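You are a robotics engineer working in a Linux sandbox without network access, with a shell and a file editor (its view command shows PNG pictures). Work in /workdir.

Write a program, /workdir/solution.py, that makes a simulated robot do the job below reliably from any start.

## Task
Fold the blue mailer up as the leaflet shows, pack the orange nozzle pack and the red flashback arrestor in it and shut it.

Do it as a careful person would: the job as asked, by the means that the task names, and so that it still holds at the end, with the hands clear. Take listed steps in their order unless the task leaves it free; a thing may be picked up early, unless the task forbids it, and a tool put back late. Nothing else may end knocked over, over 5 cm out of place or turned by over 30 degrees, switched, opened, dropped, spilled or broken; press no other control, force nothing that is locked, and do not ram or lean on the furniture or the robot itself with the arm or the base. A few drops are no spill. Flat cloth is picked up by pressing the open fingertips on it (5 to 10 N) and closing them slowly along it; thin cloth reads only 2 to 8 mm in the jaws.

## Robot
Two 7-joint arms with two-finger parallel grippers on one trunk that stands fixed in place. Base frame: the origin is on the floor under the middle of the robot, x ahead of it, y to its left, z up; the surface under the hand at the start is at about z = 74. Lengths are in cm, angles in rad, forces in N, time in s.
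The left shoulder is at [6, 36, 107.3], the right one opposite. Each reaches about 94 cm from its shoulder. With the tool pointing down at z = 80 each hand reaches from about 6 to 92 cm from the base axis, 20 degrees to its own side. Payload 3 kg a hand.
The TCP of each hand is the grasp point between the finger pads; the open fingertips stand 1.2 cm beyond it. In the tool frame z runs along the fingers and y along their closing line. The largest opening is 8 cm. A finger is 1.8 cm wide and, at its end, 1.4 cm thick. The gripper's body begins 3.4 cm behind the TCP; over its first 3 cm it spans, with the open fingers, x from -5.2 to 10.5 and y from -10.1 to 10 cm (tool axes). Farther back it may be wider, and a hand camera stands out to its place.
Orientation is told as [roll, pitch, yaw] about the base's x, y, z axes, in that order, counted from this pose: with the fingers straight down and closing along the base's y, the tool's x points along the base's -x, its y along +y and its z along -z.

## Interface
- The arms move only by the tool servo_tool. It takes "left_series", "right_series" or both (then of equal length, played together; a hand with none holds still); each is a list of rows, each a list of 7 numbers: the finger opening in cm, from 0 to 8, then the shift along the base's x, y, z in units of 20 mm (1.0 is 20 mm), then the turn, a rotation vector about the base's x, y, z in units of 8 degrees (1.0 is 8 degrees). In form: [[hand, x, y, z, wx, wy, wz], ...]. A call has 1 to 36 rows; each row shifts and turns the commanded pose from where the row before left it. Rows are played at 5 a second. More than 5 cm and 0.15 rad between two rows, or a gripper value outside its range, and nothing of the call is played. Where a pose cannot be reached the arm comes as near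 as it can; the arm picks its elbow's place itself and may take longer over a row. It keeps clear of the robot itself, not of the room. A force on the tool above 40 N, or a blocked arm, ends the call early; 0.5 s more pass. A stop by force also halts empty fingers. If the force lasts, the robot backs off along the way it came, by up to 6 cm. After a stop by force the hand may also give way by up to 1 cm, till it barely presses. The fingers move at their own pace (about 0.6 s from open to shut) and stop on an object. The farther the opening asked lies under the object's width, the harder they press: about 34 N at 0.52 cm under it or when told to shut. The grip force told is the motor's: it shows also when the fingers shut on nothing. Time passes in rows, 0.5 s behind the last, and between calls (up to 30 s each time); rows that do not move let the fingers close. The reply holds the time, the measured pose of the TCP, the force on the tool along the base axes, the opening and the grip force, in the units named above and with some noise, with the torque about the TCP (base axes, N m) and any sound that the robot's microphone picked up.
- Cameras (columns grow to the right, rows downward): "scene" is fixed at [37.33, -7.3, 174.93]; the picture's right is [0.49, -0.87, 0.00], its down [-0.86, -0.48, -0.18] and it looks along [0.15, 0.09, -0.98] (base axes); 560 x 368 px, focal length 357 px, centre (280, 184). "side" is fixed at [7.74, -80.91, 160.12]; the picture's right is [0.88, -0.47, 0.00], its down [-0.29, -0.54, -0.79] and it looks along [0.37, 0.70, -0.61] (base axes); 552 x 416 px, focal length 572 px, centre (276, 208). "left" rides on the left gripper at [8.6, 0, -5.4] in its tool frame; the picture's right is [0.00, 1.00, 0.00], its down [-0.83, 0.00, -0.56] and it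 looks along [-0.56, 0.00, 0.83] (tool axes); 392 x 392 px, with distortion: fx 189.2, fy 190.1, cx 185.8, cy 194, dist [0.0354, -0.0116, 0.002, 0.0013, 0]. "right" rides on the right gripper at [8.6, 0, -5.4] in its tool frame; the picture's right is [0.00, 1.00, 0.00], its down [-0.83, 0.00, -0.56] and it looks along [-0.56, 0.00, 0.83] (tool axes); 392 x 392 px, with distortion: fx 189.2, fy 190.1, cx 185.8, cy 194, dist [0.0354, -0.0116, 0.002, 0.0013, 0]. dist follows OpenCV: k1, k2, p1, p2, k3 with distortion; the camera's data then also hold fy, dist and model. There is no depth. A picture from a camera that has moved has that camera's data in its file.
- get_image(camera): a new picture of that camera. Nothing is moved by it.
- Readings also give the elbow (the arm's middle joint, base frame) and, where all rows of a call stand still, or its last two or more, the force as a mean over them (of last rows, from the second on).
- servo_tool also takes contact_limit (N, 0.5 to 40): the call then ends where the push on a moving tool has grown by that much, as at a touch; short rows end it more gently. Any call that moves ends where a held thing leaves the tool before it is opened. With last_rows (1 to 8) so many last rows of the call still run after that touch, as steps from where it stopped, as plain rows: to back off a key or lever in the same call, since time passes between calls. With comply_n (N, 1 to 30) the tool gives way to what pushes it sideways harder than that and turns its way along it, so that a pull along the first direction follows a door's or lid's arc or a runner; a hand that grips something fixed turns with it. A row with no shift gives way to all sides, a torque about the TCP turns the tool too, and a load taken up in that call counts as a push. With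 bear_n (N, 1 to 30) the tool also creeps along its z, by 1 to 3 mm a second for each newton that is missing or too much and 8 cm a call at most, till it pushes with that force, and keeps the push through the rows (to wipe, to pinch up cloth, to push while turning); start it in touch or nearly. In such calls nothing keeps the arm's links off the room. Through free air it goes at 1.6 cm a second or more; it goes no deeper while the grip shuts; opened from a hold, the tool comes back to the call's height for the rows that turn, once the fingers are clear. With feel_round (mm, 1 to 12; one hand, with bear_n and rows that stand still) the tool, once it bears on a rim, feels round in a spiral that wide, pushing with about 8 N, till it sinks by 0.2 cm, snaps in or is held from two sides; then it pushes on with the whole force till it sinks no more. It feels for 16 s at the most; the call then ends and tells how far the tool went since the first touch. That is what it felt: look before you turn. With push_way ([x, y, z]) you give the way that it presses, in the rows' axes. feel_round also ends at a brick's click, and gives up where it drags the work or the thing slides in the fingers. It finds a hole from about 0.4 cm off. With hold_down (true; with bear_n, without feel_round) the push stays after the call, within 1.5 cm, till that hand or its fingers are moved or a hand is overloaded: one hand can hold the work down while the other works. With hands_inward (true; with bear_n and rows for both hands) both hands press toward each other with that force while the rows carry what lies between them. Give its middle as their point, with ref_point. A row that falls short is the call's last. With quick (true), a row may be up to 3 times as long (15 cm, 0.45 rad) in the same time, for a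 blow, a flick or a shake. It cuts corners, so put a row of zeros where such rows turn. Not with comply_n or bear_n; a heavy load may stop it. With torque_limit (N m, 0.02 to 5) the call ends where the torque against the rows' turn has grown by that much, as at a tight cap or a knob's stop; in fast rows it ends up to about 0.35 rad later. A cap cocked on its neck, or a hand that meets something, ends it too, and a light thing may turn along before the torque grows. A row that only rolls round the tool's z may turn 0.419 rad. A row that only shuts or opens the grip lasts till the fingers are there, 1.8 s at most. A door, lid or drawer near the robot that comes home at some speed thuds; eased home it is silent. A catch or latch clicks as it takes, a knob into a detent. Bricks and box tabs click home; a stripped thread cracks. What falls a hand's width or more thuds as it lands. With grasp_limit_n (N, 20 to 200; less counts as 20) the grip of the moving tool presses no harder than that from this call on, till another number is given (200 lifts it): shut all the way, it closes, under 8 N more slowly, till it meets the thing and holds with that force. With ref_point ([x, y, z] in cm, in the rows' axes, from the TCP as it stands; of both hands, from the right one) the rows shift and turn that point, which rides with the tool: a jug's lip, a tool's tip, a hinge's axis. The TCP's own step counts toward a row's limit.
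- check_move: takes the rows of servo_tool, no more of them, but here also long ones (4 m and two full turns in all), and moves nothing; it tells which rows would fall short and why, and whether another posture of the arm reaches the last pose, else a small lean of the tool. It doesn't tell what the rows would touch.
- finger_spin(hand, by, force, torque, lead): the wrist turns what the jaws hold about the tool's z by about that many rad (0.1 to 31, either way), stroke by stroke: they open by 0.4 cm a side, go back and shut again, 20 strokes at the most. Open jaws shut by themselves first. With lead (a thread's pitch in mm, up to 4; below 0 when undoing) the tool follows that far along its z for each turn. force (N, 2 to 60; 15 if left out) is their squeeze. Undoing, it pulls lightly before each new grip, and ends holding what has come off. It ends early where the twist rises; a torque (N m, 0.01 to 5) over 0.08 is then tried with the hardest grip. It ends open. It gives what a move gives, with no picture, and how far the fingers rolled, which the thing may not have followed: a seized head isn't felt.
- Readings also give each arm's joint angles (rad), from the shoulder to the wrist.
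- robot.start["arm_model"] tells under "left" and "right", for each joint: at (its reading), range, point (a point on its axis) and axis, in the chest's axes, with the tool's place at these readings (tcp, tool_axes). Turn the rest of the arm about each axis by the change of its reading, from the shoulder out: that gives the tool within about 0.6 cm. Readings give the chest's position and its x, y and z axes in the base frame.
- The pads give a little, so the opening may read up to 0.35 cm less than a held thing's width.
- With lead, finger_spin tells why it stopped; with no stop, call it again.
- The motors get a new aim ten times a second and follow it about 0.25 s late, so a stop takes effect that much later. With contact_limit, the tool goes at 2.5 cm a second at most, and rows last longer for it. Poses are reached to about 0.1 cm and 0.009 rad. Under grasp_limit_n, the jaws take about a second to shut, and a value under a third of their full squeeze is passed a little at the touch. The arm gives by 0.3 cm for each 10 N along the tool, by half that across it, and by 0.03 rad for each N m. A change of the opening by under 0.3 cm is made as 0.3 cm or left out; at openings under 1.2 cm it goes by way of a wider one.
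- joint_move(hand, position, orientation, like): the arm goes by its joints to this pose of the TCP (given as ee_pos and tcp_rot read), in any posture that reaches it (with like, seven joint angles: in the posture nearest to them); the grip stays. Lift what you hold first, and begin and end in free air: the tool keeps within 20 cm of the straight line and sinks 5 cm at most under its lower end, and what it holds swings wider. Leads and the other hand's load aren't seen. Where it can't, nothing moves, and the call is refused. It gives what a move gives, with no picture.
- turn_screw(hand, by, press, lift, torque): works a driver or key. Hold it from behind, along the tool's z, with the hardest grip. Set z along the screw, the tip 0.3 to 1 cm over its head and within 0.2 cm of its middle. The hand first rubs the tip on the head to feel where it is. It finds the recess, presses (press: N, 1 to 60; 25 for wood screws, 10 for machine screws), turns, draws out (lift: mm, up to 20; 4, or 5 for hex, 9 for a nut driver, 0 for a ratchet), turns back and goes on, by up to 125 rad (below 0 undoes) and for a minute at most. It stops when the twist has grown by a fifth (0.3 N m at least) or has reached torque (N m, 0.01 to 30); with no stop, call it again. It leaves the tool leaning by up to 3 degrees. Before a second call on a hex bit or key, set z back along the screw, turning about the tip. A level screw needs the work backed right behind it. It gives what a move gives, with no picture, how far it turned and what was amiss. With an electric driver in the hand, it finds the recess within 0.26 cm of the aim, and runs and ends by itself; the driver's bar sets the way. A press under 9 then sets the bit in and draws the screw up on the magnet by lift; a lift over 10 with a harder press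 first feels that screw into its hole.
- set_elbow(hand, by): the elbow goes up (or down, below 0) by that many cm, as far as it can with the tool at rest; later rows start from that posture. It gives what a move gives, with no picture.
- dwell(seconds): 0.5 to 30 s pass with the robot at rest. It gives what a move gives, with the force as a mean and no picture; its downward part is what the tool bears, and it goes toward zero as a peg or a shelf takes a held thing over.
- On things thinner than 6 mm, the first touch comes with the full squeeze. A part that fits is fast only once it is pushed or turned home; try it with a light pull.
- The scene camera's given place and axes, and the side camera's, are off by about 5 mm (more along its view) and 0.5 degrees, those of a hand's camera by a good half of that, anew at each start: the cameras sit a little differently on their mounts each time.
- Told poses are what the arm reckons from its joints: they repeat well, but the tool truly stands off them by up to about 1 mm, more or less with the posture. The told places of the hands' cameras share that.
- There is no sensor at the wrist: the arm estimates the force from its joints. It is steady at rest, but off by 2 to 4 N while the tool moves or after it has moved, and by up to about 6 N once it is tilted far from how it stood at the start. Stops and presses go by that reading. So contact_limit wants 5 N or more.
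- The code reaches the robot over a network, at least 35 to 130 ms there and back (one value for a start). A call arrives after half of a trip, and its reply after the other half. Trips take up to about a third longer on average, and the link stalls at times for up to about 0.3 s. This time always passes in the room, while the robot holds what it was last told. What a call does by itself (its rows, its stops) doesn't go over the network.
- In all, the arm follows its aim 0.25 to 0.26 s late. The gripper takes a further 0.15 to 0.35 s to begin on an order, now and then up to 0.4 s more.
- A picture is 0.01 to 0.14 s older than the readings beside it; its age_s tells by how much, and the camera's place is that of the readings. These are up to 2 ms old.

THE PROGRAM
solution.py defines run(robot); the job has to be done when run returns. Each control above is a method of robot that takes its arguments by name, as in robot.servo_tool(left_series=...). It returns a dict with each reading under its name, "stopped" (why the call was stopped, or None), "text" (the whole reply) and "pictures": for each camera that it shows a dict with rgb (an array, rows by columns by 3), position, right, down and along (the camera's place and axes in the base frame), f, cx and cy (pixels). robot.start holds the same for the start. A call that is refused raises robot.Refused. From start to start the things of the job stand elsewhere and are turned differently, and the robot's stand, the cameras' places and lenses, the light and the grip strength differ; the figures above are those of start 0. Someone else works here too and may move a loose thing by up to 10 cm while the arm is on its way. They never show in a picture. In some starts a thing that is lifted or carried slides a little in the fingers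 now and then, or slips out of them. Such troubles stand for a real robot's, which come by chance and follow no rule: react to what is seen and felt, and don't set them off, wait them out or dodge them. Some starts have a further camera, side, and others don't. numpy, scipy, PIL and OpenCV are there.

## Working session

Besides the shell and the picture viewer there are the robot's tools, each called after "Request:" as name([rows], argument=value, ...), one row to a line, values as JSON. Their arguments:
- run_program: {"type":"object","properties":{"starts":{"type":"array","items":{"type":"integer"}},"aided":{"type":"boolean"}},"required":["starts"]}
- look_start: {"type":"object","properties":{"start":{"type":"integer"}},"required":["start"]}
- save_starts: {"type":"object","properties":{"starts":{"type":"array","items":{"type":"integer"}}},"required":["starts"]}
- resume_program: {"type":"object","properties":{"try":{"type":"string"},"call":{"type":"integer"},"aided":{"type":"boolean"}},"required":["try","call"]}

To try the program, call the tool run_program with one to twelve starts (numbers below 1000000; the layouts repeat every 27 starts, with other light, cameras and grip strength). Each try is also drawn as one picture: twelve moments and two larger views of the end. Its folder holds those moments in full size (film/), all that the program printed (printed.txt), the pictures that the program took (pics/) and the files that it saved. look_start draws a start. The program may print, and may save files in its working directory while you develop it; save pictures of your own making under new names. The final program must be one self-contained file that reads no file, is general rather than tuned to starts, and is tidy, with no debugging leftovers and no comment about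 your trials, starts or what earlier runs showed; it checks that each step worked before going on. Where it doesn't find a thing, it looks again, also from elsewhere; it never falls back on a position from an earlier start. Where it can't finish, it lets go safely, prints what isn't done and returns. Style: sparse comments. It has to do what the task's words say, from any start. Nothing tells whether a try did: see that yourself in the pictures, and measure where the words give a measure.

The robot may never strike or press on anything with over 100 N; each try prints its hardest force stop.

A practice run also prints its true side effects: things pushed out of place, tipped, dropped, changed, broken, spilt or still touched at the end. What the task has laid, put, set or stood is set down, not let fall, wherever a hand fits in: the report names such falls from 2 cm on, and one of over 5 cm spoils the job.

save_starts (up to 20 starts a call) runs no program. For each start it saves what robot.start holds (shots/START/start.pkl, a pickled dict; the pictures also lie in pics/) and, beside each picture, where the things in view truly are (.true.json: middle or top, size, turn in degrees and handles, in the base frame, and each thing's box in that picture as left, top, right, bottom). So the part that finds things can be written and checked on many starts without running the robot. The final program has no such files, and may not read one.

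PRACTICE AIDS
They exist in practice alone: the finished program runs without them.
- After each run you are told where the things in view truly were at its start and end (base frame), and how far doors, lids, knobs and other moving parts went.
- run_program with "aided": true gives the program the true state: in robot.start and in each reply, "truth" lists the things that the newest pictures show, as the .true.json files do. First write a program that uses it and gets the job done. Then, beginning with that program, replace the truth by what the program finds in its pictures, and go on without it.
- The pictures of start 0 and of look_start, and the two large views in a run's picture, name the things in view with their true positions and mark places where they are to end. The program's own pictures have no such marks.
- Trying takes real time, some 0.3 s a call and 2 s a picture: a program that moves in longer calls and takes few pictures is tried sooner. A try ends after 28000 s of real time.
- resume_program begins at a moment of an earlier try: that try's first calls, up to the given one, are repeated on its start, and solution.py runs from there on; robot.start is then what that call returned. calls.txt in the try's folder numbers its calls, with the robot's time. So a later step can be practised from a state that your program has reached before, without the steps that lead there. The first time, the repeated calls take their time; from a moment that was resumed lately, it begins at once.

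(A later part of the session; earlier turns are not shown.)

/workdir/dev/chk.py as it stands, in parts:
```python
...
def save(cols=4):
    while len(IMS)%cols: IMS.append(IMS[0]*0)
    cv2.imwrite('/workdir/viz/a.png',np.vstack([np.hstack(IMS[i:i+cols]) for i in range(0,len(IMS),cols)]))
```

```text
truly, at the end (base frame, cm): blue mailer middle [50.3, 8.3, 74.1], turned -92.0 degrees; orange nozzle pack middle [50.8, 12.1, 75.2], turned 179.0 degrees; blue mailer inside top [50.7, 8.3, 74.3], turned -92.0 degrees; red flashback arrestor middle [50.7, 4.3, 75.3], turned -3.0 degrees; blue mailer right wall top middle [50.0, -1.2, 80.5], turned to 88.3 degrees (shut 90.0, open 0.0); blue mailer left wall top middle [50.6, 17.9, 80.5], turned to 89.2 degrees (shut 90.0, open 0.0); blue mailer right front ear middle [46.6, -1.0, 77.2], turned to 89.5 degrees (shut 90.0, open 0.0); blue mailer left front ear middle [47.2, 18.0, 77.2], turned to 89.5 degrees (shut 90.0, open 0.0); blue mailer right outer wall middle [50.0, -1.5, 77.3], turned to 89.6 degrees (shut 90.0, open 0.0); blue mailer right lid wing middle [50.1, 0.2, 78.1], turned to 103.0 degrees (shut 90.0, open 0.0); blue mailer right inner wall middle [50.0, -0.8, 77.4], turned to 91.1 degrees (shut 90.0, open 0.0); blue mailer left lid wing middle [50.6, 16.5, 78.1], turned to 103.2 degrees (shut 90.0, open 0.0); blue mailer left outer wall middle [50.7, 18.2, 77.3], turned to 89.6 degrees (shut 90.0, open 0.0); blue mailer left inner wall middle [50.6, 17.5, 77.4], turned to 90.1 degrees (shut 90.0, open 0.0); blue mailer right back ear middle [53.4, -1.3, 77.1], turned to 89.6 degrees (shut 90.0, open 0.0); blue mailer left back ear middle [54.0, 17.7, 77.1], turned to 89.6 degrees (shut 90.0, open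 0.0)
truly, parts that move: blue mailer left inner wall turns from 90 (shut) to 0 (open) degrees: 0 at the start, 0 to 102 on the way, 90.1 at the end; blue mailer left wall top turns from 90 (shut) to 0 (open) degrees: 0 at the start, -0.4 to 98.2 on the way, 89.2 at the end; blue mailer left outer wall turns from 90 (shut) to 0 (open) degrees: 0 at the start, 0 to 90.7 on the way, 89.6 at the end; blue mailer left back ear turns from 90 (shut) to 0 (open) degrees: 0 at the start, -77.1 to 165.2 on the way, 89.6 at the end; blue mailer left front ear turns from 90 (shut) to 0 (open) degrees: -0 at the start, -14.7 to 166.8 on the way, 89.5 at the end; blue mailer right inner wall turns from 90 (shut) to 0 (open) degrees: 0 at the start, 0 to 111.5 on the way, 91.1 at the end; blue mailer right back ear turns from 90 (shut) to 0 (open) degrees: 0 at the start, -77.1 to 165.9 on the way, 89.6 at the end; blue mailer left lid wing turns from 90 (shut) to 0 (open) degrees: 0 at the start, -2.2 to 172 on the way, 103.2 at the end

start 1030: the program ran to its end; ended at 662 s after 272 calls; force stops 0; side effects: none; picture: runs/082_start1030/film.png
truly, at the start (base frame, cm): blue mailer middle [52.5, 8.0, 74.1], turned -90.0 degrees; orange nozzle pack middle [59.8, 42.3, 74.9], turned 6.0 degrees; blue mailer inside top [52.9, 8.0, 74.3], turned -90.0 degrees; red flashback arrestor middle [60.8, -25.4, 75.0], turned 156.0 degrees; blue mailer right wall top middle [52.5, -8.5, 74.1], turned to 0.0 degrees (shut 90.0, open 0.0); blue mailer right inner wall middle [52.5, -11.9, 74.1], turned to 0.0 degrees (shut 90.0, open 0.0); blue mailer right outer wall middle [52.5, -5.0, 74.1], turned to 0.0 degrees (shut 90.0, open 0.0); blue mailer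 right back ear middle [61.7, -4.2, 74.1], turned to 0.0 degrees (shut 90.0, open 0.0); blue mailer right front ear middle [43.3, -4.2, 74.1], turned to -0.0 degrees (shut 90.0, open 0.0); blue mailer right lid wing middle [71.0, -3.0, 74.1], turned to 0.0 degrees (shut 90.0, open 0.0); blue mailer back wall middle [61.8, 8.0, 74.1], turned to -0.0 degrees (shut 90.0, open 0.0); blue mailer front wall middle [43.2, 8.0, 74.1], turned to 0.0 degrees (shut 90.0, open 0.0); blue mailer left inner wall middle [52.5, 27.9, 74.1], turned to 0.0 degrees (shut 90.0, open 0.0); blue mailer left wall top middle [52.5, 24.5, 74.1], turned to 0.0 degrees (shut 90.0, open 0.0); blue mailer lid middle [70.9, 8.0, 74.1], turned to -0.0 degrees (shut 90.0, open 0.0); blue mailer left outer wall middle [52.5, 21.0, 74.1], turned to 0.0 degrees (shut 90.0, open 0.0)
truly, at the end (base frame, cm): blue mailer middle [53.1, 7.8, 74.1], turned -87.0 degrees; orange nozzle pack middle [53.3, 11.6, 75.2], turned 4.0 degrees; blue mailer inside top [53.5, 7.8, 74.3], turned -87.0 degrees; red flashback arrestor middle [53.0, 4.0, 75.3], turned -178.0 degrees; blue mailer left wall top middle [52.7, 17.3, 80.5], turned to 87.0 degrees (shut 90.0, open 0.0); blue mailer right wall top middle [53.6, -1.7, 80.5], turned to 87.5 degrees (shut 90.0, open 0.0); blue mailer right front ear middle [50.2, -1.9, 77.2], turned to 89.5 degrees (shut 90.0, open 0.0); blue mailer left front ear middle [49.2, 17.1, 77.2], turned to 89.5 degrees (shut 90.0, open 0.0); blue mailer left outer wall middle [52.6, 17.7, 77.3], turned to 89.6 degrees (shut 90.0, open 0.0); blue mailer left lid wing middle [52.8, 16.0, 78.0], turned to 103.2 degrees (shut 90.0, open 0.0); blue mailer right outer wall middle [53.6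, -2.0, 77.3], turned to 89.6 degrees (shut 90.0, open 0.0); blue mailer right lid wing middle [53.6, -0.3, 78.0], turned to 103.0 degrees (shut 90.0, open 0.0); blue mailer left inner wall middle [52.7, 16.9, 77.4], turned to 92.4 degrees (shut 90.0, open 0.0); blue mailer right inner wall middle [53.6, -1.3, 77.4], turned to 91.8 degrees (shut 90.0, open 0.0); blue mailer left back ear middle [56.0, 17.5, 77.1], turned to 89.6 degrees (shut 90.0, open 0.0); blue mailer right back ear middle [56.9, -1.5, 77.1], turned to 89.6 degrees (shut 90.0, open 0.0)
truly, parts that move: blue mailer right wall top turns from 90 (shut) to 0 (open) degrees: 0 at the start, -0.4 to 99.4 on the way, 87.5 at the end; blue mailer right inner wall turns from 90 (shut) to 0 (open) degrees: 0 at the start, 0 to 113.6 on the way, 91.8 at the end; blue mailer right outer wall turns from 90 (shut) to 0 (open) degrees: 0 at the start, 0 to 90.5 on the way, 89.6 at the end; blue mailer right back ear turns from 90 (shut) to 0 (open) degrees: 0 at the start, -78.9 to 164.2 on the way, 89.6 at the end; blue mailer right front ear turns from 90 (shut) to 0 (open) degrees: -0 at the start, -13.8 to 165.7 on the way, 89.5 at the end; blue mailer right lid wing turns from 90 (shut) to 0 (open) degrees: 0 at the start, -0.5 to 172 on the way, 103 at the end; blue mailer back wall turns from 90 (shut) to 0 (open) degrees: -0 at the start, -0 to 161.7 on the way, 90.9 at the end; blue mailer front wall turns from 90 (shut) to 0 (open) degrees: 0 at the start, 0 to 141.5 on the way, 89.5 at the end

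start 1032: the program ran to its end; ended at 675 s after 290 calls; force stops 1, the hardest at 40 N; side effects: none; picture: runs/082_start1032/film.png
truly, at the start (base frame, cm): blue mailer middle [57.5, 3.0, 74.1], turned -90.0 degrees; orange nozzle pack middle [66.1, 37.2, 74.9], turned -114.0 degrees; blue mailer inside top [57.9, 3.0, 74.3], turned -90.0 degrees; red flashback arrestor middle [68.0, -31.0, 75.0], turned 50.0 degrees; blue mailer left inner wall middle [57.5, 22.9, 74.1], turned to 0.0 degrees (shut 90.0, open 0.0); blue mailer left wall top middle [57.5, 19.5, 74.1], turned to 0.0 degrees (shut 90.0, open 0.0); blue mailer left outer wall middle [57.5, 16.0, 74.1], turned to 0.0 degrees (shut 90.0, open 0.0); blue mailer left front ear middle [48.3, 15.3, 74.1], turned to -0.0 degrees (shut 90.0, open 0.0); blue mailer right inner wall middle [57.5, -16.9, 74.1], turned to 0.0 degrees (shut 90.0, open 0.0); blue mailer right wall top middle [57.5, -13.5, 74.1], turned to 0.0 degrees (shut 90.0, open 0.0); blue mailer left back ear middle [66.7, 15.3, 74.1], turned to 0.0 degrees (shut 90.0, open 0.0); blue mailer right outer wall middle [57.5, -10.0, 74.1], turned to 0.0 degrees (shut 90.0, open 0.0); blue mailer right front ear middle [48.3, -9.2, 74.1], turned to -0.0 degrees (shut 90.0, open 0.0); blue mailer right back ear middle [66.7, -9.2, 74.1], turned to 0.0 degrees (shut 90.0, open 0.0); blue mailer front wall middle [48.2, 3.0, 74.1], turned to 0.0 degrees (shut 90.0, open 0.0); blue mailer back wall middle [66.8, 3.0, 74.1], turned to -0.0 degrees (shut 90.0, open 0.0)
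truly, at the end (base frame, cm): blue mailer middle [56.8, 3.5, 74.1], turned -92.0 degrees; orange nozzle pack middle [57.2, 7.3, 75.2], turned 180.0 degrees; blue mailer inside top [57.2, 3.5, 74.3], turned -92.0 degrees; red flashback arrestor middle [57.2, -0.4, 75.3], turned -3.0 degrees; blue mailer right wall top middle [56.4, -6.0, 80.5], turned to 85.4 degrees (shut 90.0, open 0.0); blue mailer left wall top middle [57.1, 13.0, 80.5], turned to 87.2 degrees (shut 90.0, open 0.0); blue mailer right front ear middle [53.0, -5.9, 77.2], turned to 89.5 degrees (shut 90.0, open 0.0); blue mailer left front ear middle [53.7, 13.1, 77.2], turned to 89.5 degrees (shut 90.0, open 0.0); blue mailer right outer wall middle [56.4, -6.4, 77.3], turned to 89.6 degrees (shut 90.0, open 0.0); blue mailer right lid wing middle [56.5, -4.7, 78.1], turned to 103.0 degrees (shut 90.0, open 0.0); blue mailer right inner wall middle [56.4, -5.7, 77.4], turned to 94.0 degrees (shut 90.0, open 0.0); blue mailer left lid wing middle [57.1, 11.6, 78.1], turned to 103.2 degrees (shut 90.0, open 0.0); blue mailer left outer wall middle [57.2, 13.3, 77.3], turned to 89.6 degrees (shut 90.0, open 0.0); blue mailer left inner wall middle [57.1, 12.6, 77.4], turned to 92.2 degrees (shut 90.0, open 0.0); blue mailer right back ear middle [59.8, -6.2, 77.1], turned to 89.6 degrees (shut 90.0, open 0.0); blue mailer left back ear middle [60.5, 12.8, 77.1], turned to 89.6 degrees (shut 90.0, open 0.0)
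truly, parts that move: blue mailer left inner wall turns from 90 (shut) to 0 (open) degrees: 0 at the start, 0 to 104.6 on the way, 92.2 at the end; blue mailer left wall top turns from 90 (shut) to 0 (open) degrees: 0 at the start, -0.4 to 98.9 on the way, 87.2 at the end; blue mailer left outer wall turns from 90 (shut) to 0 (open) degrees: 0 at the start, 0 to 90.7 on the way, 89.6 at the end; blue mailer left front ear turns from 90 (shut) to 0 (open) degrees: -0 at the start, -13.6 to 164.6 on the way, 89.5 at the end; blue mailer right inner wall turns from 90 (shut) to 0 (open) degrees: 0 at the start, 0 to 120.3 on the way, 94 at the end; blue mailer right wall top turns from 90 (shut) to 0 (open) degrees: 0 at the start, -0.4 to 99.4 on the way, 85.4 at the end; blue mailer left back ear turns from 90 (shut) to 0 (open) degrees: 0 at the start, -78.9 to 164.7 on the way, 89.6 at the end; blue mailer right outer wall turns from 90 (shut) to 0 (open) degrees: 0 at the start, 0 to 90.5 on the way, 89.6 at the end

start 1033: the program ran to its end; ended at 779 s after 326 calls; force stops 1, the hardest at 40 N; side effects: none; picture: runs/082_start1033/film.png
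truly, at the start (base frame, cm): blue mailer middle [57.5, 8.0, 74.1], turned -90.0 degrees; orange nozzle pack middle [63.2, 45.4, 74.9], turned -151.0 degrees; blue mailer inside top [57.9, 8.0, 74.3], turned -90.0 degrees; red flashback arrestor middle [65.4, -21.4, 75.0], turned 17.0 degrees; blue mailer left inner wall middle [57.5, 27.9, 74.1], turned to 0.0 degrees (shut 90.0, open 0.0); blue mailer left wall top middle [57.5, 24.5, 74.1], turned to 0.0 degrees (shut 90.0, open 0.0); blue mailer right inner wall middle [57.5, -11.9, 74.1], turned to 0.0 degrees (shut 90.0, open 0.0); blue mailer left outer wall middle [57.5, 21.0, 74.1], turned to 0.0 degrees (shut 90.0, open 0.0); blue mailer right wall top middle [57.5, -8.5, 74.1], turned to 0.0 degrees (shut 90.0, open 0.0); blue mailer left front ear middle [48.3, 20.3, 74.1], turned to -0.0 degrees (shut 90.0, open 0.0); blue mailer right outer wall middle [57.5, -5.0, 74.1], turned to 0.0 degrees (shut 90.0, open 0.0); blue mailer right front ear middle [48.3, -4.2, 74.1], turned to -0.0 degrees (shut 90.0, open 0.0); blue mailer left back ear middle [66.7, 20.3, 74.1], turned to 0.0 degrees (shut 90.0, open 0.0); blue mailer right back ear middle [66.7, -4.2, 74.1], turned to 0.0 degrees (shut 90.0, open 0.0); blue mailer front wall middle [48.2, 8.0, 74.1], turned to 0.0 degrees (shut 90.0, open 0.0); blue mailer left lid wing middle [76.0, 19.1, 74.1], turned to 0.0 degrees (shut 90.0, open 0.0)
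truly, at the end (base frame, cm): blue mailer middle [57.3, 8.0, 74.1], turned -88.0 degrees; orange nozzle pack middle [57.8, 11.8, 75.2], turned -177.0 degrees; blue mailer inside top [57.7, 8.1, 74.3], turned -88.0 degrees; red flashback arrestor middle [58.1, 4.2, 75.3], turned 1.0 degrees; blue mailer left wall top middle [56.9, 17.6, 80.5], turned to 86.8 degrees (shut 90.0, open 0.0); blue mailer right wall top middle [57.7, -1.5, 80.5], turned to 86.5 degrees (shut 90.0, open 0.0); blue mailer right front ear middle [54.3, -1.6, 77.2], turned to 89.5 degrees (shut 90.0, open 0.0); blue mailer left front ear middle [53.5, 17.4, 77.2], turned to 89.5 degrees (shut 90.0, open 0.0); blue mailer left lid wing middle [57.0, 16.2, 78.1], turned to 103.2 degrees (shut 90.0, open 0.0); blue mailer left outer wall middle [56.9, 17.9, 77.3], turned to 89.6 degrees (shut 90.0, open 0.0); blue mailer right lid wing middle [57.7, -0.1, 78.1], turned to 103.1 degrees (shut 90.0, open 0.0); blue mailer right outer wall middle [57.7, -1.8, 77.3], turned to 89.6 degrees (shut 90.0, open 0.0); blue mailer left inner wall middle [56.9, 17.2, 77.4], turned to 92.6 degrees (shut 90.0, open 0.0); blue mailer right inner wall middle [57.7, -1.1, 77.4], turned to 92.8 degrees (shut 90.0, open 0.0); blue mailer left back ear middle [60.3, 17.7, 77.1], turned to 89.6 degrees (shut 90.0, open 0.0); blue mailer right back ear middle [61.1, -1.3, 77.1], turned to 89.6 degrees (shut 90.0, open 0.0)
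truly, parts that move: blue mailer left inner wall turns from 90 (shut) to 0 (open) degrees: 0 at the start, 0 to 109.9 on the way, 92.6 at the end; blue mailer left wall top turns from 90 (shut) to 0 (open) degrees: 0 at the start, -0.4 to 98.9 on the way, 86.8 at the end; blue mailer right inner wall turns from 90 (shut) to 0 (open) degrees: 0 at the start, 0 to 114.7 on the way, 92.8 at the end; blue mailer left outer wall turns from 90 (shut) to 0 (open) degrees: 0 at the start, 0 to 90.7 on the way, 89.6 at the end; blue mailer right wall top turns from 90 (shut) to 0 (open) degrees: 0 at the start, -0.4 to 99.3 on the way, 86.5 at the end; blue mailer left front ear turns from 90 (shut) to 0 (open) degrees: -0 at the start, -12.1 to 166.3 on the way, 89.5 at the end; blue mailer right outer wall turns from 90 (shut) to 0 (open) degrees: 0 at the start, 0 to 90.5 on the way, 89.6 at the end; blue mailer right front ear turns from 90 (shut) to 0 (open) degrees: -0 at the start, -12.1 to 165.7 on the way, 89.5 at the end

start 1035: the program ran to its end; ended at 657 s after 270 calls; force stops 1, the hardest at 40 N; side effects: none; picture: runs/082_start1035/film.png
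truly, at the start (base frame, cm): blue mailer middle [52.5, -2.0, 74.1], turned -90.0 degrees; orange nozzle pack middle [57.6, 35.9, 74.9], turned 31.0 degrees; blue mailer inside top [52.9, -2.0, 74.3], turned -90.0 degrees; red flashback arrestor middle [61.8, -31.5, 75.0], turned -169.0 degrees; blue mailer right inner wall middle [52.5, -21.9, 74.1], turned to 0.0 degrees (shut 90.0, open 0.0); blue mailer right wall top middle [52.5, -18.5, 74.1], turned to 0.0 degrees (shut 90.0, open 0.0); blue mailer right outer wall middle [52.5, -15.0, 74.1], turned to 0.0 degrees (shut 90.0, open 0.0); blue mailer right front ear middle [43.3, -14.2, 74.1], turned to -0.0 degrees (shut 90.0, open 0.0); blue mailer right back ear middle [61.7, -14.2, 74.1], turned to 0.0 degrees (shut 90.0, open 0.0); blue mailer front wall middle [43.2, -2.0, 74.1], turned to 0.0 degrees (shut 90.0, open 0.0); blue mailer left inner wall middle [52.5, 17.9, 74.1], turned to 0.0 degrees (shut 90.0, open 0.0); blue mailer right lid wing middle [71.0, -13.0, 74.1], turned to 0.0 degrees (shut 90.0, open 0.0); blue mailer back wall middle [61.8, -2.0, 74.1], turned to -0.0 degrees (shut 90.0, open 0.0); blue mailer left wall top middle [52.5, 14.5, 74.1], turned to 0.0 degrees (shut 90.0, open 0.0); blue mailer left outer wall middle [52.5, 11.0, 74.1], turned to 0.0 degrees (shut 90.0, open 0.0); blue mailer left back ear middle [61.7, 10.2, 74.1], turned to 0.0 degrees (shut 90.0, open 0.0)
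truly, at the end (base frame, cm): blue mailer middle [53.4, -1.9, 74.1], turned -89.0 degrees; orange nozzle pack middle [53.5, 1.9, 75.2], turned 2.0 degrees; blue mailer inside top [53.8, -1.9, 74.3], turned -89.0 degrees; red flashback arrestor middle [52.9, -5.8, 75.3], turned -180.0 degrees; blue mailer right wall top middle [53.6, -11.4, 80.5], turned to 88.3 degrees (shut 90.0, open 0.0); blue mailer left wall top middle [53.3, 7.6, 80.5], turned to 87.7 degrees (shut 90.0, open 0.0); blue mailer right front ear middle [50.1, -11.5, 77.2], turned to 89.5 degrees (shut 90.0, open 0.0); blue mailer left front ear middle [49.9, 7.5, 77.2], turned to 89.5 degrees (shut 90.0, open 0.0); blue mailer right outer wall middle [53.6, -11.8, 77.3], turned to 89.6 degrees (shut 90.0, open 0.0); blue mailer right lid wing middle [53.6, -10.1, 77.9], turned to 103.0 degrees (shut 90.0, open 0.0); blue mailer left outer wall middle [53.3, 7.9, 77.3], turned to 89.6 degrees (shut 90.0, open 0.0); blue mailer right inner wall middle [53.5, -11.1, 77.4], turned to 91.1 degrees (shut 90.0, open 0.0); blue mailer left lid wing middle [53.4, 6.2, 77.9], turned to 103.2 degrees (shut 90.0, open 0.0); blue mailer left inner wall middle [53.3, 7.2, 77.4], turned to 91.7 degrees (shut 90.0, open 0.0); blue mailer right back ear middle [56.9, -11.4, 77.1], turned to 89.6 degrees (shut 90.0, open 0.0); blue mailer left back ear middle [56.7, 7.6, 77.1], turned to 89.6 degrees (shut 90.0, open 0.0)
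truly, parts that move: blue mailer right inner wall turns from 90 (shut) to 0 (open) degrees: 0 at the start, 0 to 106.9 on the way, 91.1 at the end; blue mailer right wall top turns from 90 (shut) to 0 (open) degrees: 0 at the start, -0.5 to 99.2 on the way, 88.3 at the end; blue mailer right outer wall turns from 90 (shut) to 0 (open) degrees: 0 at the start, 0 to 90.5 on the way, 89.6 at the end; blue mailer right front ear turns from 90 (shut) to 0 (open) degrees: -0 at the start, -13.1 to 165.3 on the way, 89.5 at the end; blue mailer right back ear turns from 90 (shut) to 0 (open) degrees: 0 at the start, -78.8 to 165.5 on the way, 89.6 at the end; blue mailer front wall turns from 90 (shut) to 0 (open) degrees: 0 at the start, 0 to 141.1 on the way, 89.4 at the end; blue mailer left inner wall turns from 90 (shut) to 0 (open) degrees: 0 at the start, 0 to 109 on the way, 91.7 at the end; blue mailer right lid wing turns from 90 (shut) to 0 (open) degrees: 0 at the start, -0.1 to 172 on the way, 103 at the end

start 1036: the program ran to its end; ended at 758 s after 321 calls; force stops 0; side effects: none; picture: runs/082_start1036/film.png
truly, at the start (base frame, cm): blue mailer middle [52.5, -2.0, 74.1], turned -90.0 degrees; orange nozzle pack middle [61.9, 35.4, 74.9], turned 32.0 degrees; blue mailer inside top [52.9, -2.0, 74.3], turned -90.0 degrees; red flashback arrestor middle [58.1, -40.1, 75.0], turned -107.0 degrees; blue mailer right inner wall middle [52.5, -21.9, 74.1], turned to 0.0 degrees (shut 90.0, open 0.0); blue mailer right wall top middle [52.5, -18.5, 74.1], turned to 0.0 degrees (shut 90.0, open 0.0); blue mailer right outer wall middle [52.5, -15.0, 74.1], turned to 0.0 degrees (shut 90.0, open 0.0); blue mailer right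 front ear middle [43.3, -14.2, 74.1], turned to -0.0 degrees (shut 90.0, open 0.0); blue mailer right back ear middle [61.7, -14.2, 74.1], turned to 0.0 degrees (shut 90.0, open 0.0); blue mailer front wall middle [43.2, -2.0, 74.1], turned to 0.0 degrees (shut 90.0, open 0.0); blue mailer left inner wall middle [52.5, 17.9, 74.1], turned to 0.0 degrees (shut 90.0, open 0.0); blue mailer left wall top middle [52.5, 14.5, 74.1], turned to 0.0 degrees (shut 90.0, open 0.0); blue mailer right lid wing middle [71.0, -13.0, 74.1], turned to 0.0 degrees (shut 90.0, open 0.0); blue mailer back wall middle [61.8, -2.0, 74.1], turned to -0.0 degrees (shut 90.0, open 0.0); blue mailer left back ear middle [61.7, 10.2, 74.1], turned to 0.0 degrees (shut 90.0, open 0.0); blue mailer left outer wall middle [52.5, 11.0, 74.1], turned to 0.0 degrees (shut 90.0, open 0.0)
truly, at the end (base frame, cm): blue mailer middle [53.6, -0.7, 74.1], turned -92.0 degrees; orange nozzle pack middle [54.0, 3.1, 75.2], turned -1.0 degrees; blue mailer inside top [54.0, -0.7, 74.3], turned -92.0 degrees; red flashback arrestor middle [53.6, -4.7, 75.3], turned 177.0 degrees; blue mailer right wall top middle [53.2, -10.2, 80.5], turned to 88.7 degrees (shut 90.0, open 0.0); blue mailer left wall top middle [53.9, 8.8, 80.5], turned to 87.7 degrees (shut 90.0, open 0.0); blue mailer left front ear middle [50.5, 8.9, 77.2], turned to 89.5 degrees (shut 90.0, open 0.0); blue mailer right front ear middle [49.8, -10.1, 77.2], turned to 89.5 degrees (shut 90.0, open 0.0); blue mailer right outer wall middle [53.2, -10.6, 77.3], turned to 89.6 degrees (shut 90.0, open 0.0); blue mailer right lid wing middle [53.4, -8.9, 78.0], turned to 103.0 degrees (shut 90.0, open 0.0); blue mailer left outer wall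 middle [53.9, 9.1, 77.3], turned to 89.6 degrees (shut 90.0, open 0.0); blue mailer right inner wall middle [53.3, -9.9, 77.4], turned to 90.7 degrees (shut 90.0, open 0.0); blue mailer left lid wing middle [53.9, 7.4, 78.0], turned to 103.2 degrees (shut 90.0, open 0.0); blue mailer left inner wall middle [53.9, 8.4, 77.4], turned to 91.6 degrees (shut 90.0, open 0.0); blue mailer right back ear middle [56.6, -10.3, 77.1], turned to 89.6 degrees (shut 90.0, open 0.0); blue mailer left back ear middle [57.3, 8.7, 77.1], turned to 89.6 degrees (shut 90.0, open 0.0)
truly, parts that move: blue mailer right inner wall turns from 90 (shut) to 0 (open) degrees: 0 at the start, 0 to 106.6 on the way, 90.7 at the end; blue mailer right wall top turns from 90 (shut) to 0 (open) degrees: 0 at the start, -0.5 to 99.1 on the way, 88.7 at the end; blue mailer right outer wall turns from 90 (shut) to 0 (open) degrees: 0 at the start, 0 to 90.5 on the way, 89.6 at the end; blue mailer right front ear turns from 90 (shut) to 0 (open) degrees: -0 at the start, -14.8 to 165.2 on the way, 89.5 at the end; blue mailer right back ear turns from 90 (shut) to 0 (open) degrees: 0 at the start, -71.6 to 167.3 on the way, 89.6 at the end; blue mailer front wall turns from 90 (shut) to 0 (open) degrees: 0 at the start, 0 to 142 on the way, 89.7 at the end; blue mailer left inner wall turns from 90 (shut) to 0 (open) degrees: 0 at the start, 0 to 110.3 on the way, 91.6 at the end; blue mailer left wall top turns from 90 (shut) to 0 (open) degrees: 0 at the start, -0.4 to 94.7 on the way, 87.7 at the end

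start 1037: the program ran to its end; ended at 708 s after 291 calls; force stops 1, the hardest at 40 N; side effects: none; picture: runs/082_start1037/film.png
truly, at the start (base frame, cm): blue mailer middle [52.5, 8.0, 74.1], turned -90.0 degrees; orange nozzle pack middle [59.2, 41.4, 74.9], turned 6.0 degrees; blue mailer inside top [52.9, 8.0, 74.3], turned -90.0 degrees; red flashback arrestor middle [62.7, -22.8, 75.0], turned -110.0 degrees; blue mailer left front ear middle [43.3, 20.2, 74.1], turned to -0.0 degrees (shut 90.0, open 0.0); blue mailer left inner wall middle [52.5, 27.9, 74.1], turned to 0.0 degrees (shut 90.0, open 0.0); blue mailer left wall top middle [52.5, 24.5, 74.1], turned to 0.0 degrees (shut 90.0, open 0.0); blue mailer left outer wall middle [52.5, 21.0, 74.1], turned to 0.0 degrees (shut 90.0, open 0.0); blue mailer right inner wall middle [52.5, -11.9, 74.1], turned to 0.0 degrees (shut 90.0, open 0.0); blue mailer right wall top middle [52.5, -8.5, 74.1], turned to 0.0 degrees (shut 90.0, open 0.0); blue mailer right outer wall middle [52.5, -5.0, 74.1], turned to 0.0 degrees (shut 90.0, open 0.0); blue mailer front wall middle [43.2, 8.0, 74.1], turned to 0.0 degrees (shut 90.0, open 0.0); blue mailer left back ear middle [61.7, 20.2, 74.1], turned to 0.0 degrees (shut 90.0, open 0.0); blue mailer right front ear middle [43.3, -4.2, 74.1], turned to -0.0 degrees (shut 90.0, open 0.0); blue mailer right back ear middle [61.7, -4.2, 74.1], turned to 0.0 degrees (shut 90.0, open 0.0); blue mailer back wall middle [61.8, 8.0, 74.1], turned to -0.0 degrees (shut 90.0, open 0.0)
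truly, at the end (base frame, cm): blue mailer middle [54.2, 7.7, 74.1], turned -88.0 degrees; orange nozzle pack middle [54.3, 11.6, 75.2], turned 4.0 degrees; blue mailer inside top [54.6, 7.8, 74.3], turned -88.0 degrees; red flashback arrestor middle [53.9, 3.9, 75.3], turned -178.0 degrees; blue mailer left wall top middle [53.8, 17.3, 80.5], turned to 84.2 degrees (shut 90.0, open 0.0); blue mailer right wall top middle [54.6, -1.8, 80.5], turned to 88.0 degrees (shut 90.0, open 0.0); blue mailer right front ear middle [51.1, -1.9, 77.2], turned to 89.5 degrees (shut 90.0, open 0.0); blue mailer left front ear middle [50.3, 17.1, 77.2], turned to 89.5 degrees (shut 90.0, open 0.0); blue mailer left outer wall middle [53.8, 17.6, 77.3], turned to 89.6 degrees (shut 90.0, open 0.0); blue mailer left lid wing middle [53.8, 15.9, 78.0], turned to 103.2 degrees (shut 90.0, open 0.0); blue mailer right lid wing middle [54.5, -0.4, 78.0], turned to 103.0 degrees (shut 90.0, open 0.0); blue mailer right outer wall middle [54.6, -2.1, 77.3], turned to 89.6 degrees (shut 90.0, open 0.0); blue mailer left inner wall middle [53.8, 16.9, 77.4], turned to 95.1 degrees (shut 90.0, open 0.0); blue mailer right inner wall middle [54.6, -1.4, 77.4], turned to 91.3 degrees (shut 90.0, open 0.0); blue mailer left back ear middle [57.1, 17.4, 77.1], turned to 89.6 degrees (shut 90.0, open 0.0); blue mailer right back ear middle [57.9, -1.6, 77.1], turned to 89.6 degrees (shut 90.0, open 0.0)
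truly, parts that move: blue mailer left front ear turns from 90 (shut) to 0 (open) degrees: -0 at the start, -13.5 to 166.2 on the way, 89.5 at the end; blue mailer left inner wall turns from 90 (shut) to 0 (open) degrees: 0 at the start, 0 to 109.2 on the way, 95.1 at the end; blue mailer left wall top turns from 90 (shut) to 0 (open) degrees: 0 at the start, -0.4 to 96.7 on the way, 84.2 at the end; blue mailer left outer wall turns from 90 (shut) to 0 (open) degrees: 0 at the start, 0 to 90.8 on the way, 89.6 at the end; blue mailer right inner wall turns from 90 (shut) to 0 (open) degrees: 0 at the start, 0 to 107.1 on the way, 91.3 at the end; blue mailer right wall top turns from 90 (shut) to 0 (open) degrees: 0 at the start, -0.5 to 99.3 on the way, 88 at the end; blue mailer right outer wall turns from 90 (shut) to 0 (open) degrees: 0 at the start, 0 to 90.5 on the way, 89.6 at the end; blue mailer front wall turns from 90 (shut) to 0 (open) degrees: 0 at the start, 0 to 141.3 on the way, 89.5 at the end
```

```bash
cd /workdir; cat runs/082*/printed.txt | wc -c; cmp solution.py runs/082_start1037/solution.py && cmp solution.py runs/081_start1012/solution.py && echo same; grep -nE "open\(|pickle|truth|note\(|print\(" solution.py; cp solution.py dev/final_082.py; python3 - <<'E'
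from PIL import Image, ImageDraw
import glob
ds=sorted(glob.glob('/workdir/runs/082*'))
S=Image.new('RGB',(6*220,2*220))
for i,d in enumerate(ds):
    f=sorted(glob.glob(d+'/pics/*_right.png'))[-1]
    im=Image.open(f).convert('RGB').crop((140,40,380,280)).resize((220,220)); ImageDraw.Draw(im).text((4,4),d[-4:],fill='yellow')
    S.paste(im,((i%6)*220,(i//6)*220))
S.save('/workdir/viz/end082.png')
E
```

```text
0
same
364:    def footprint(self, rays):
390:            seen, area = self.footprint(rays)
393:                model, full = self.footprint(item.shape @ turn('z', place[2]).T + vec(*place[:2], TABLE) - self.eye)
1232:        print(f'Stopped: {trouble}. Not done: ' + '; '.join(step.what for step in plan) + '.')
```

View /workdir/viz/end082.png

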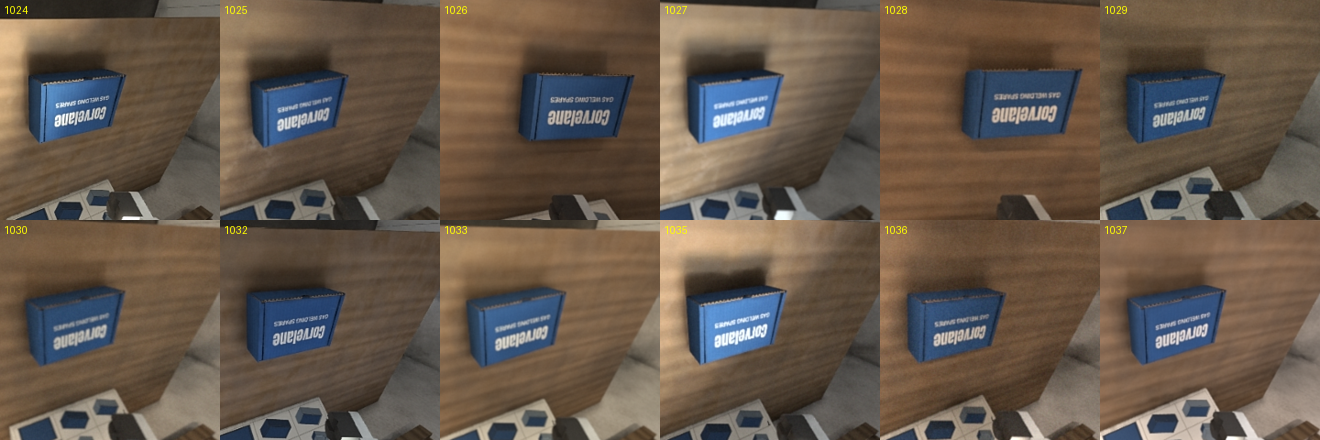

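```bash
cd /workdir && cmp solution.py dev/final_082.py && echo identical && wc -l solution.py && python3 -c "import ast;ast.parse(open('solution.py').read());print('parses')" && (grep -nE "open\(|np\.load|pickle|imread|imwrite|truth" solution.py || echo "no file access / truth use")
```

```text
identical
1232 solution.py
parses
no file access / truth use
```

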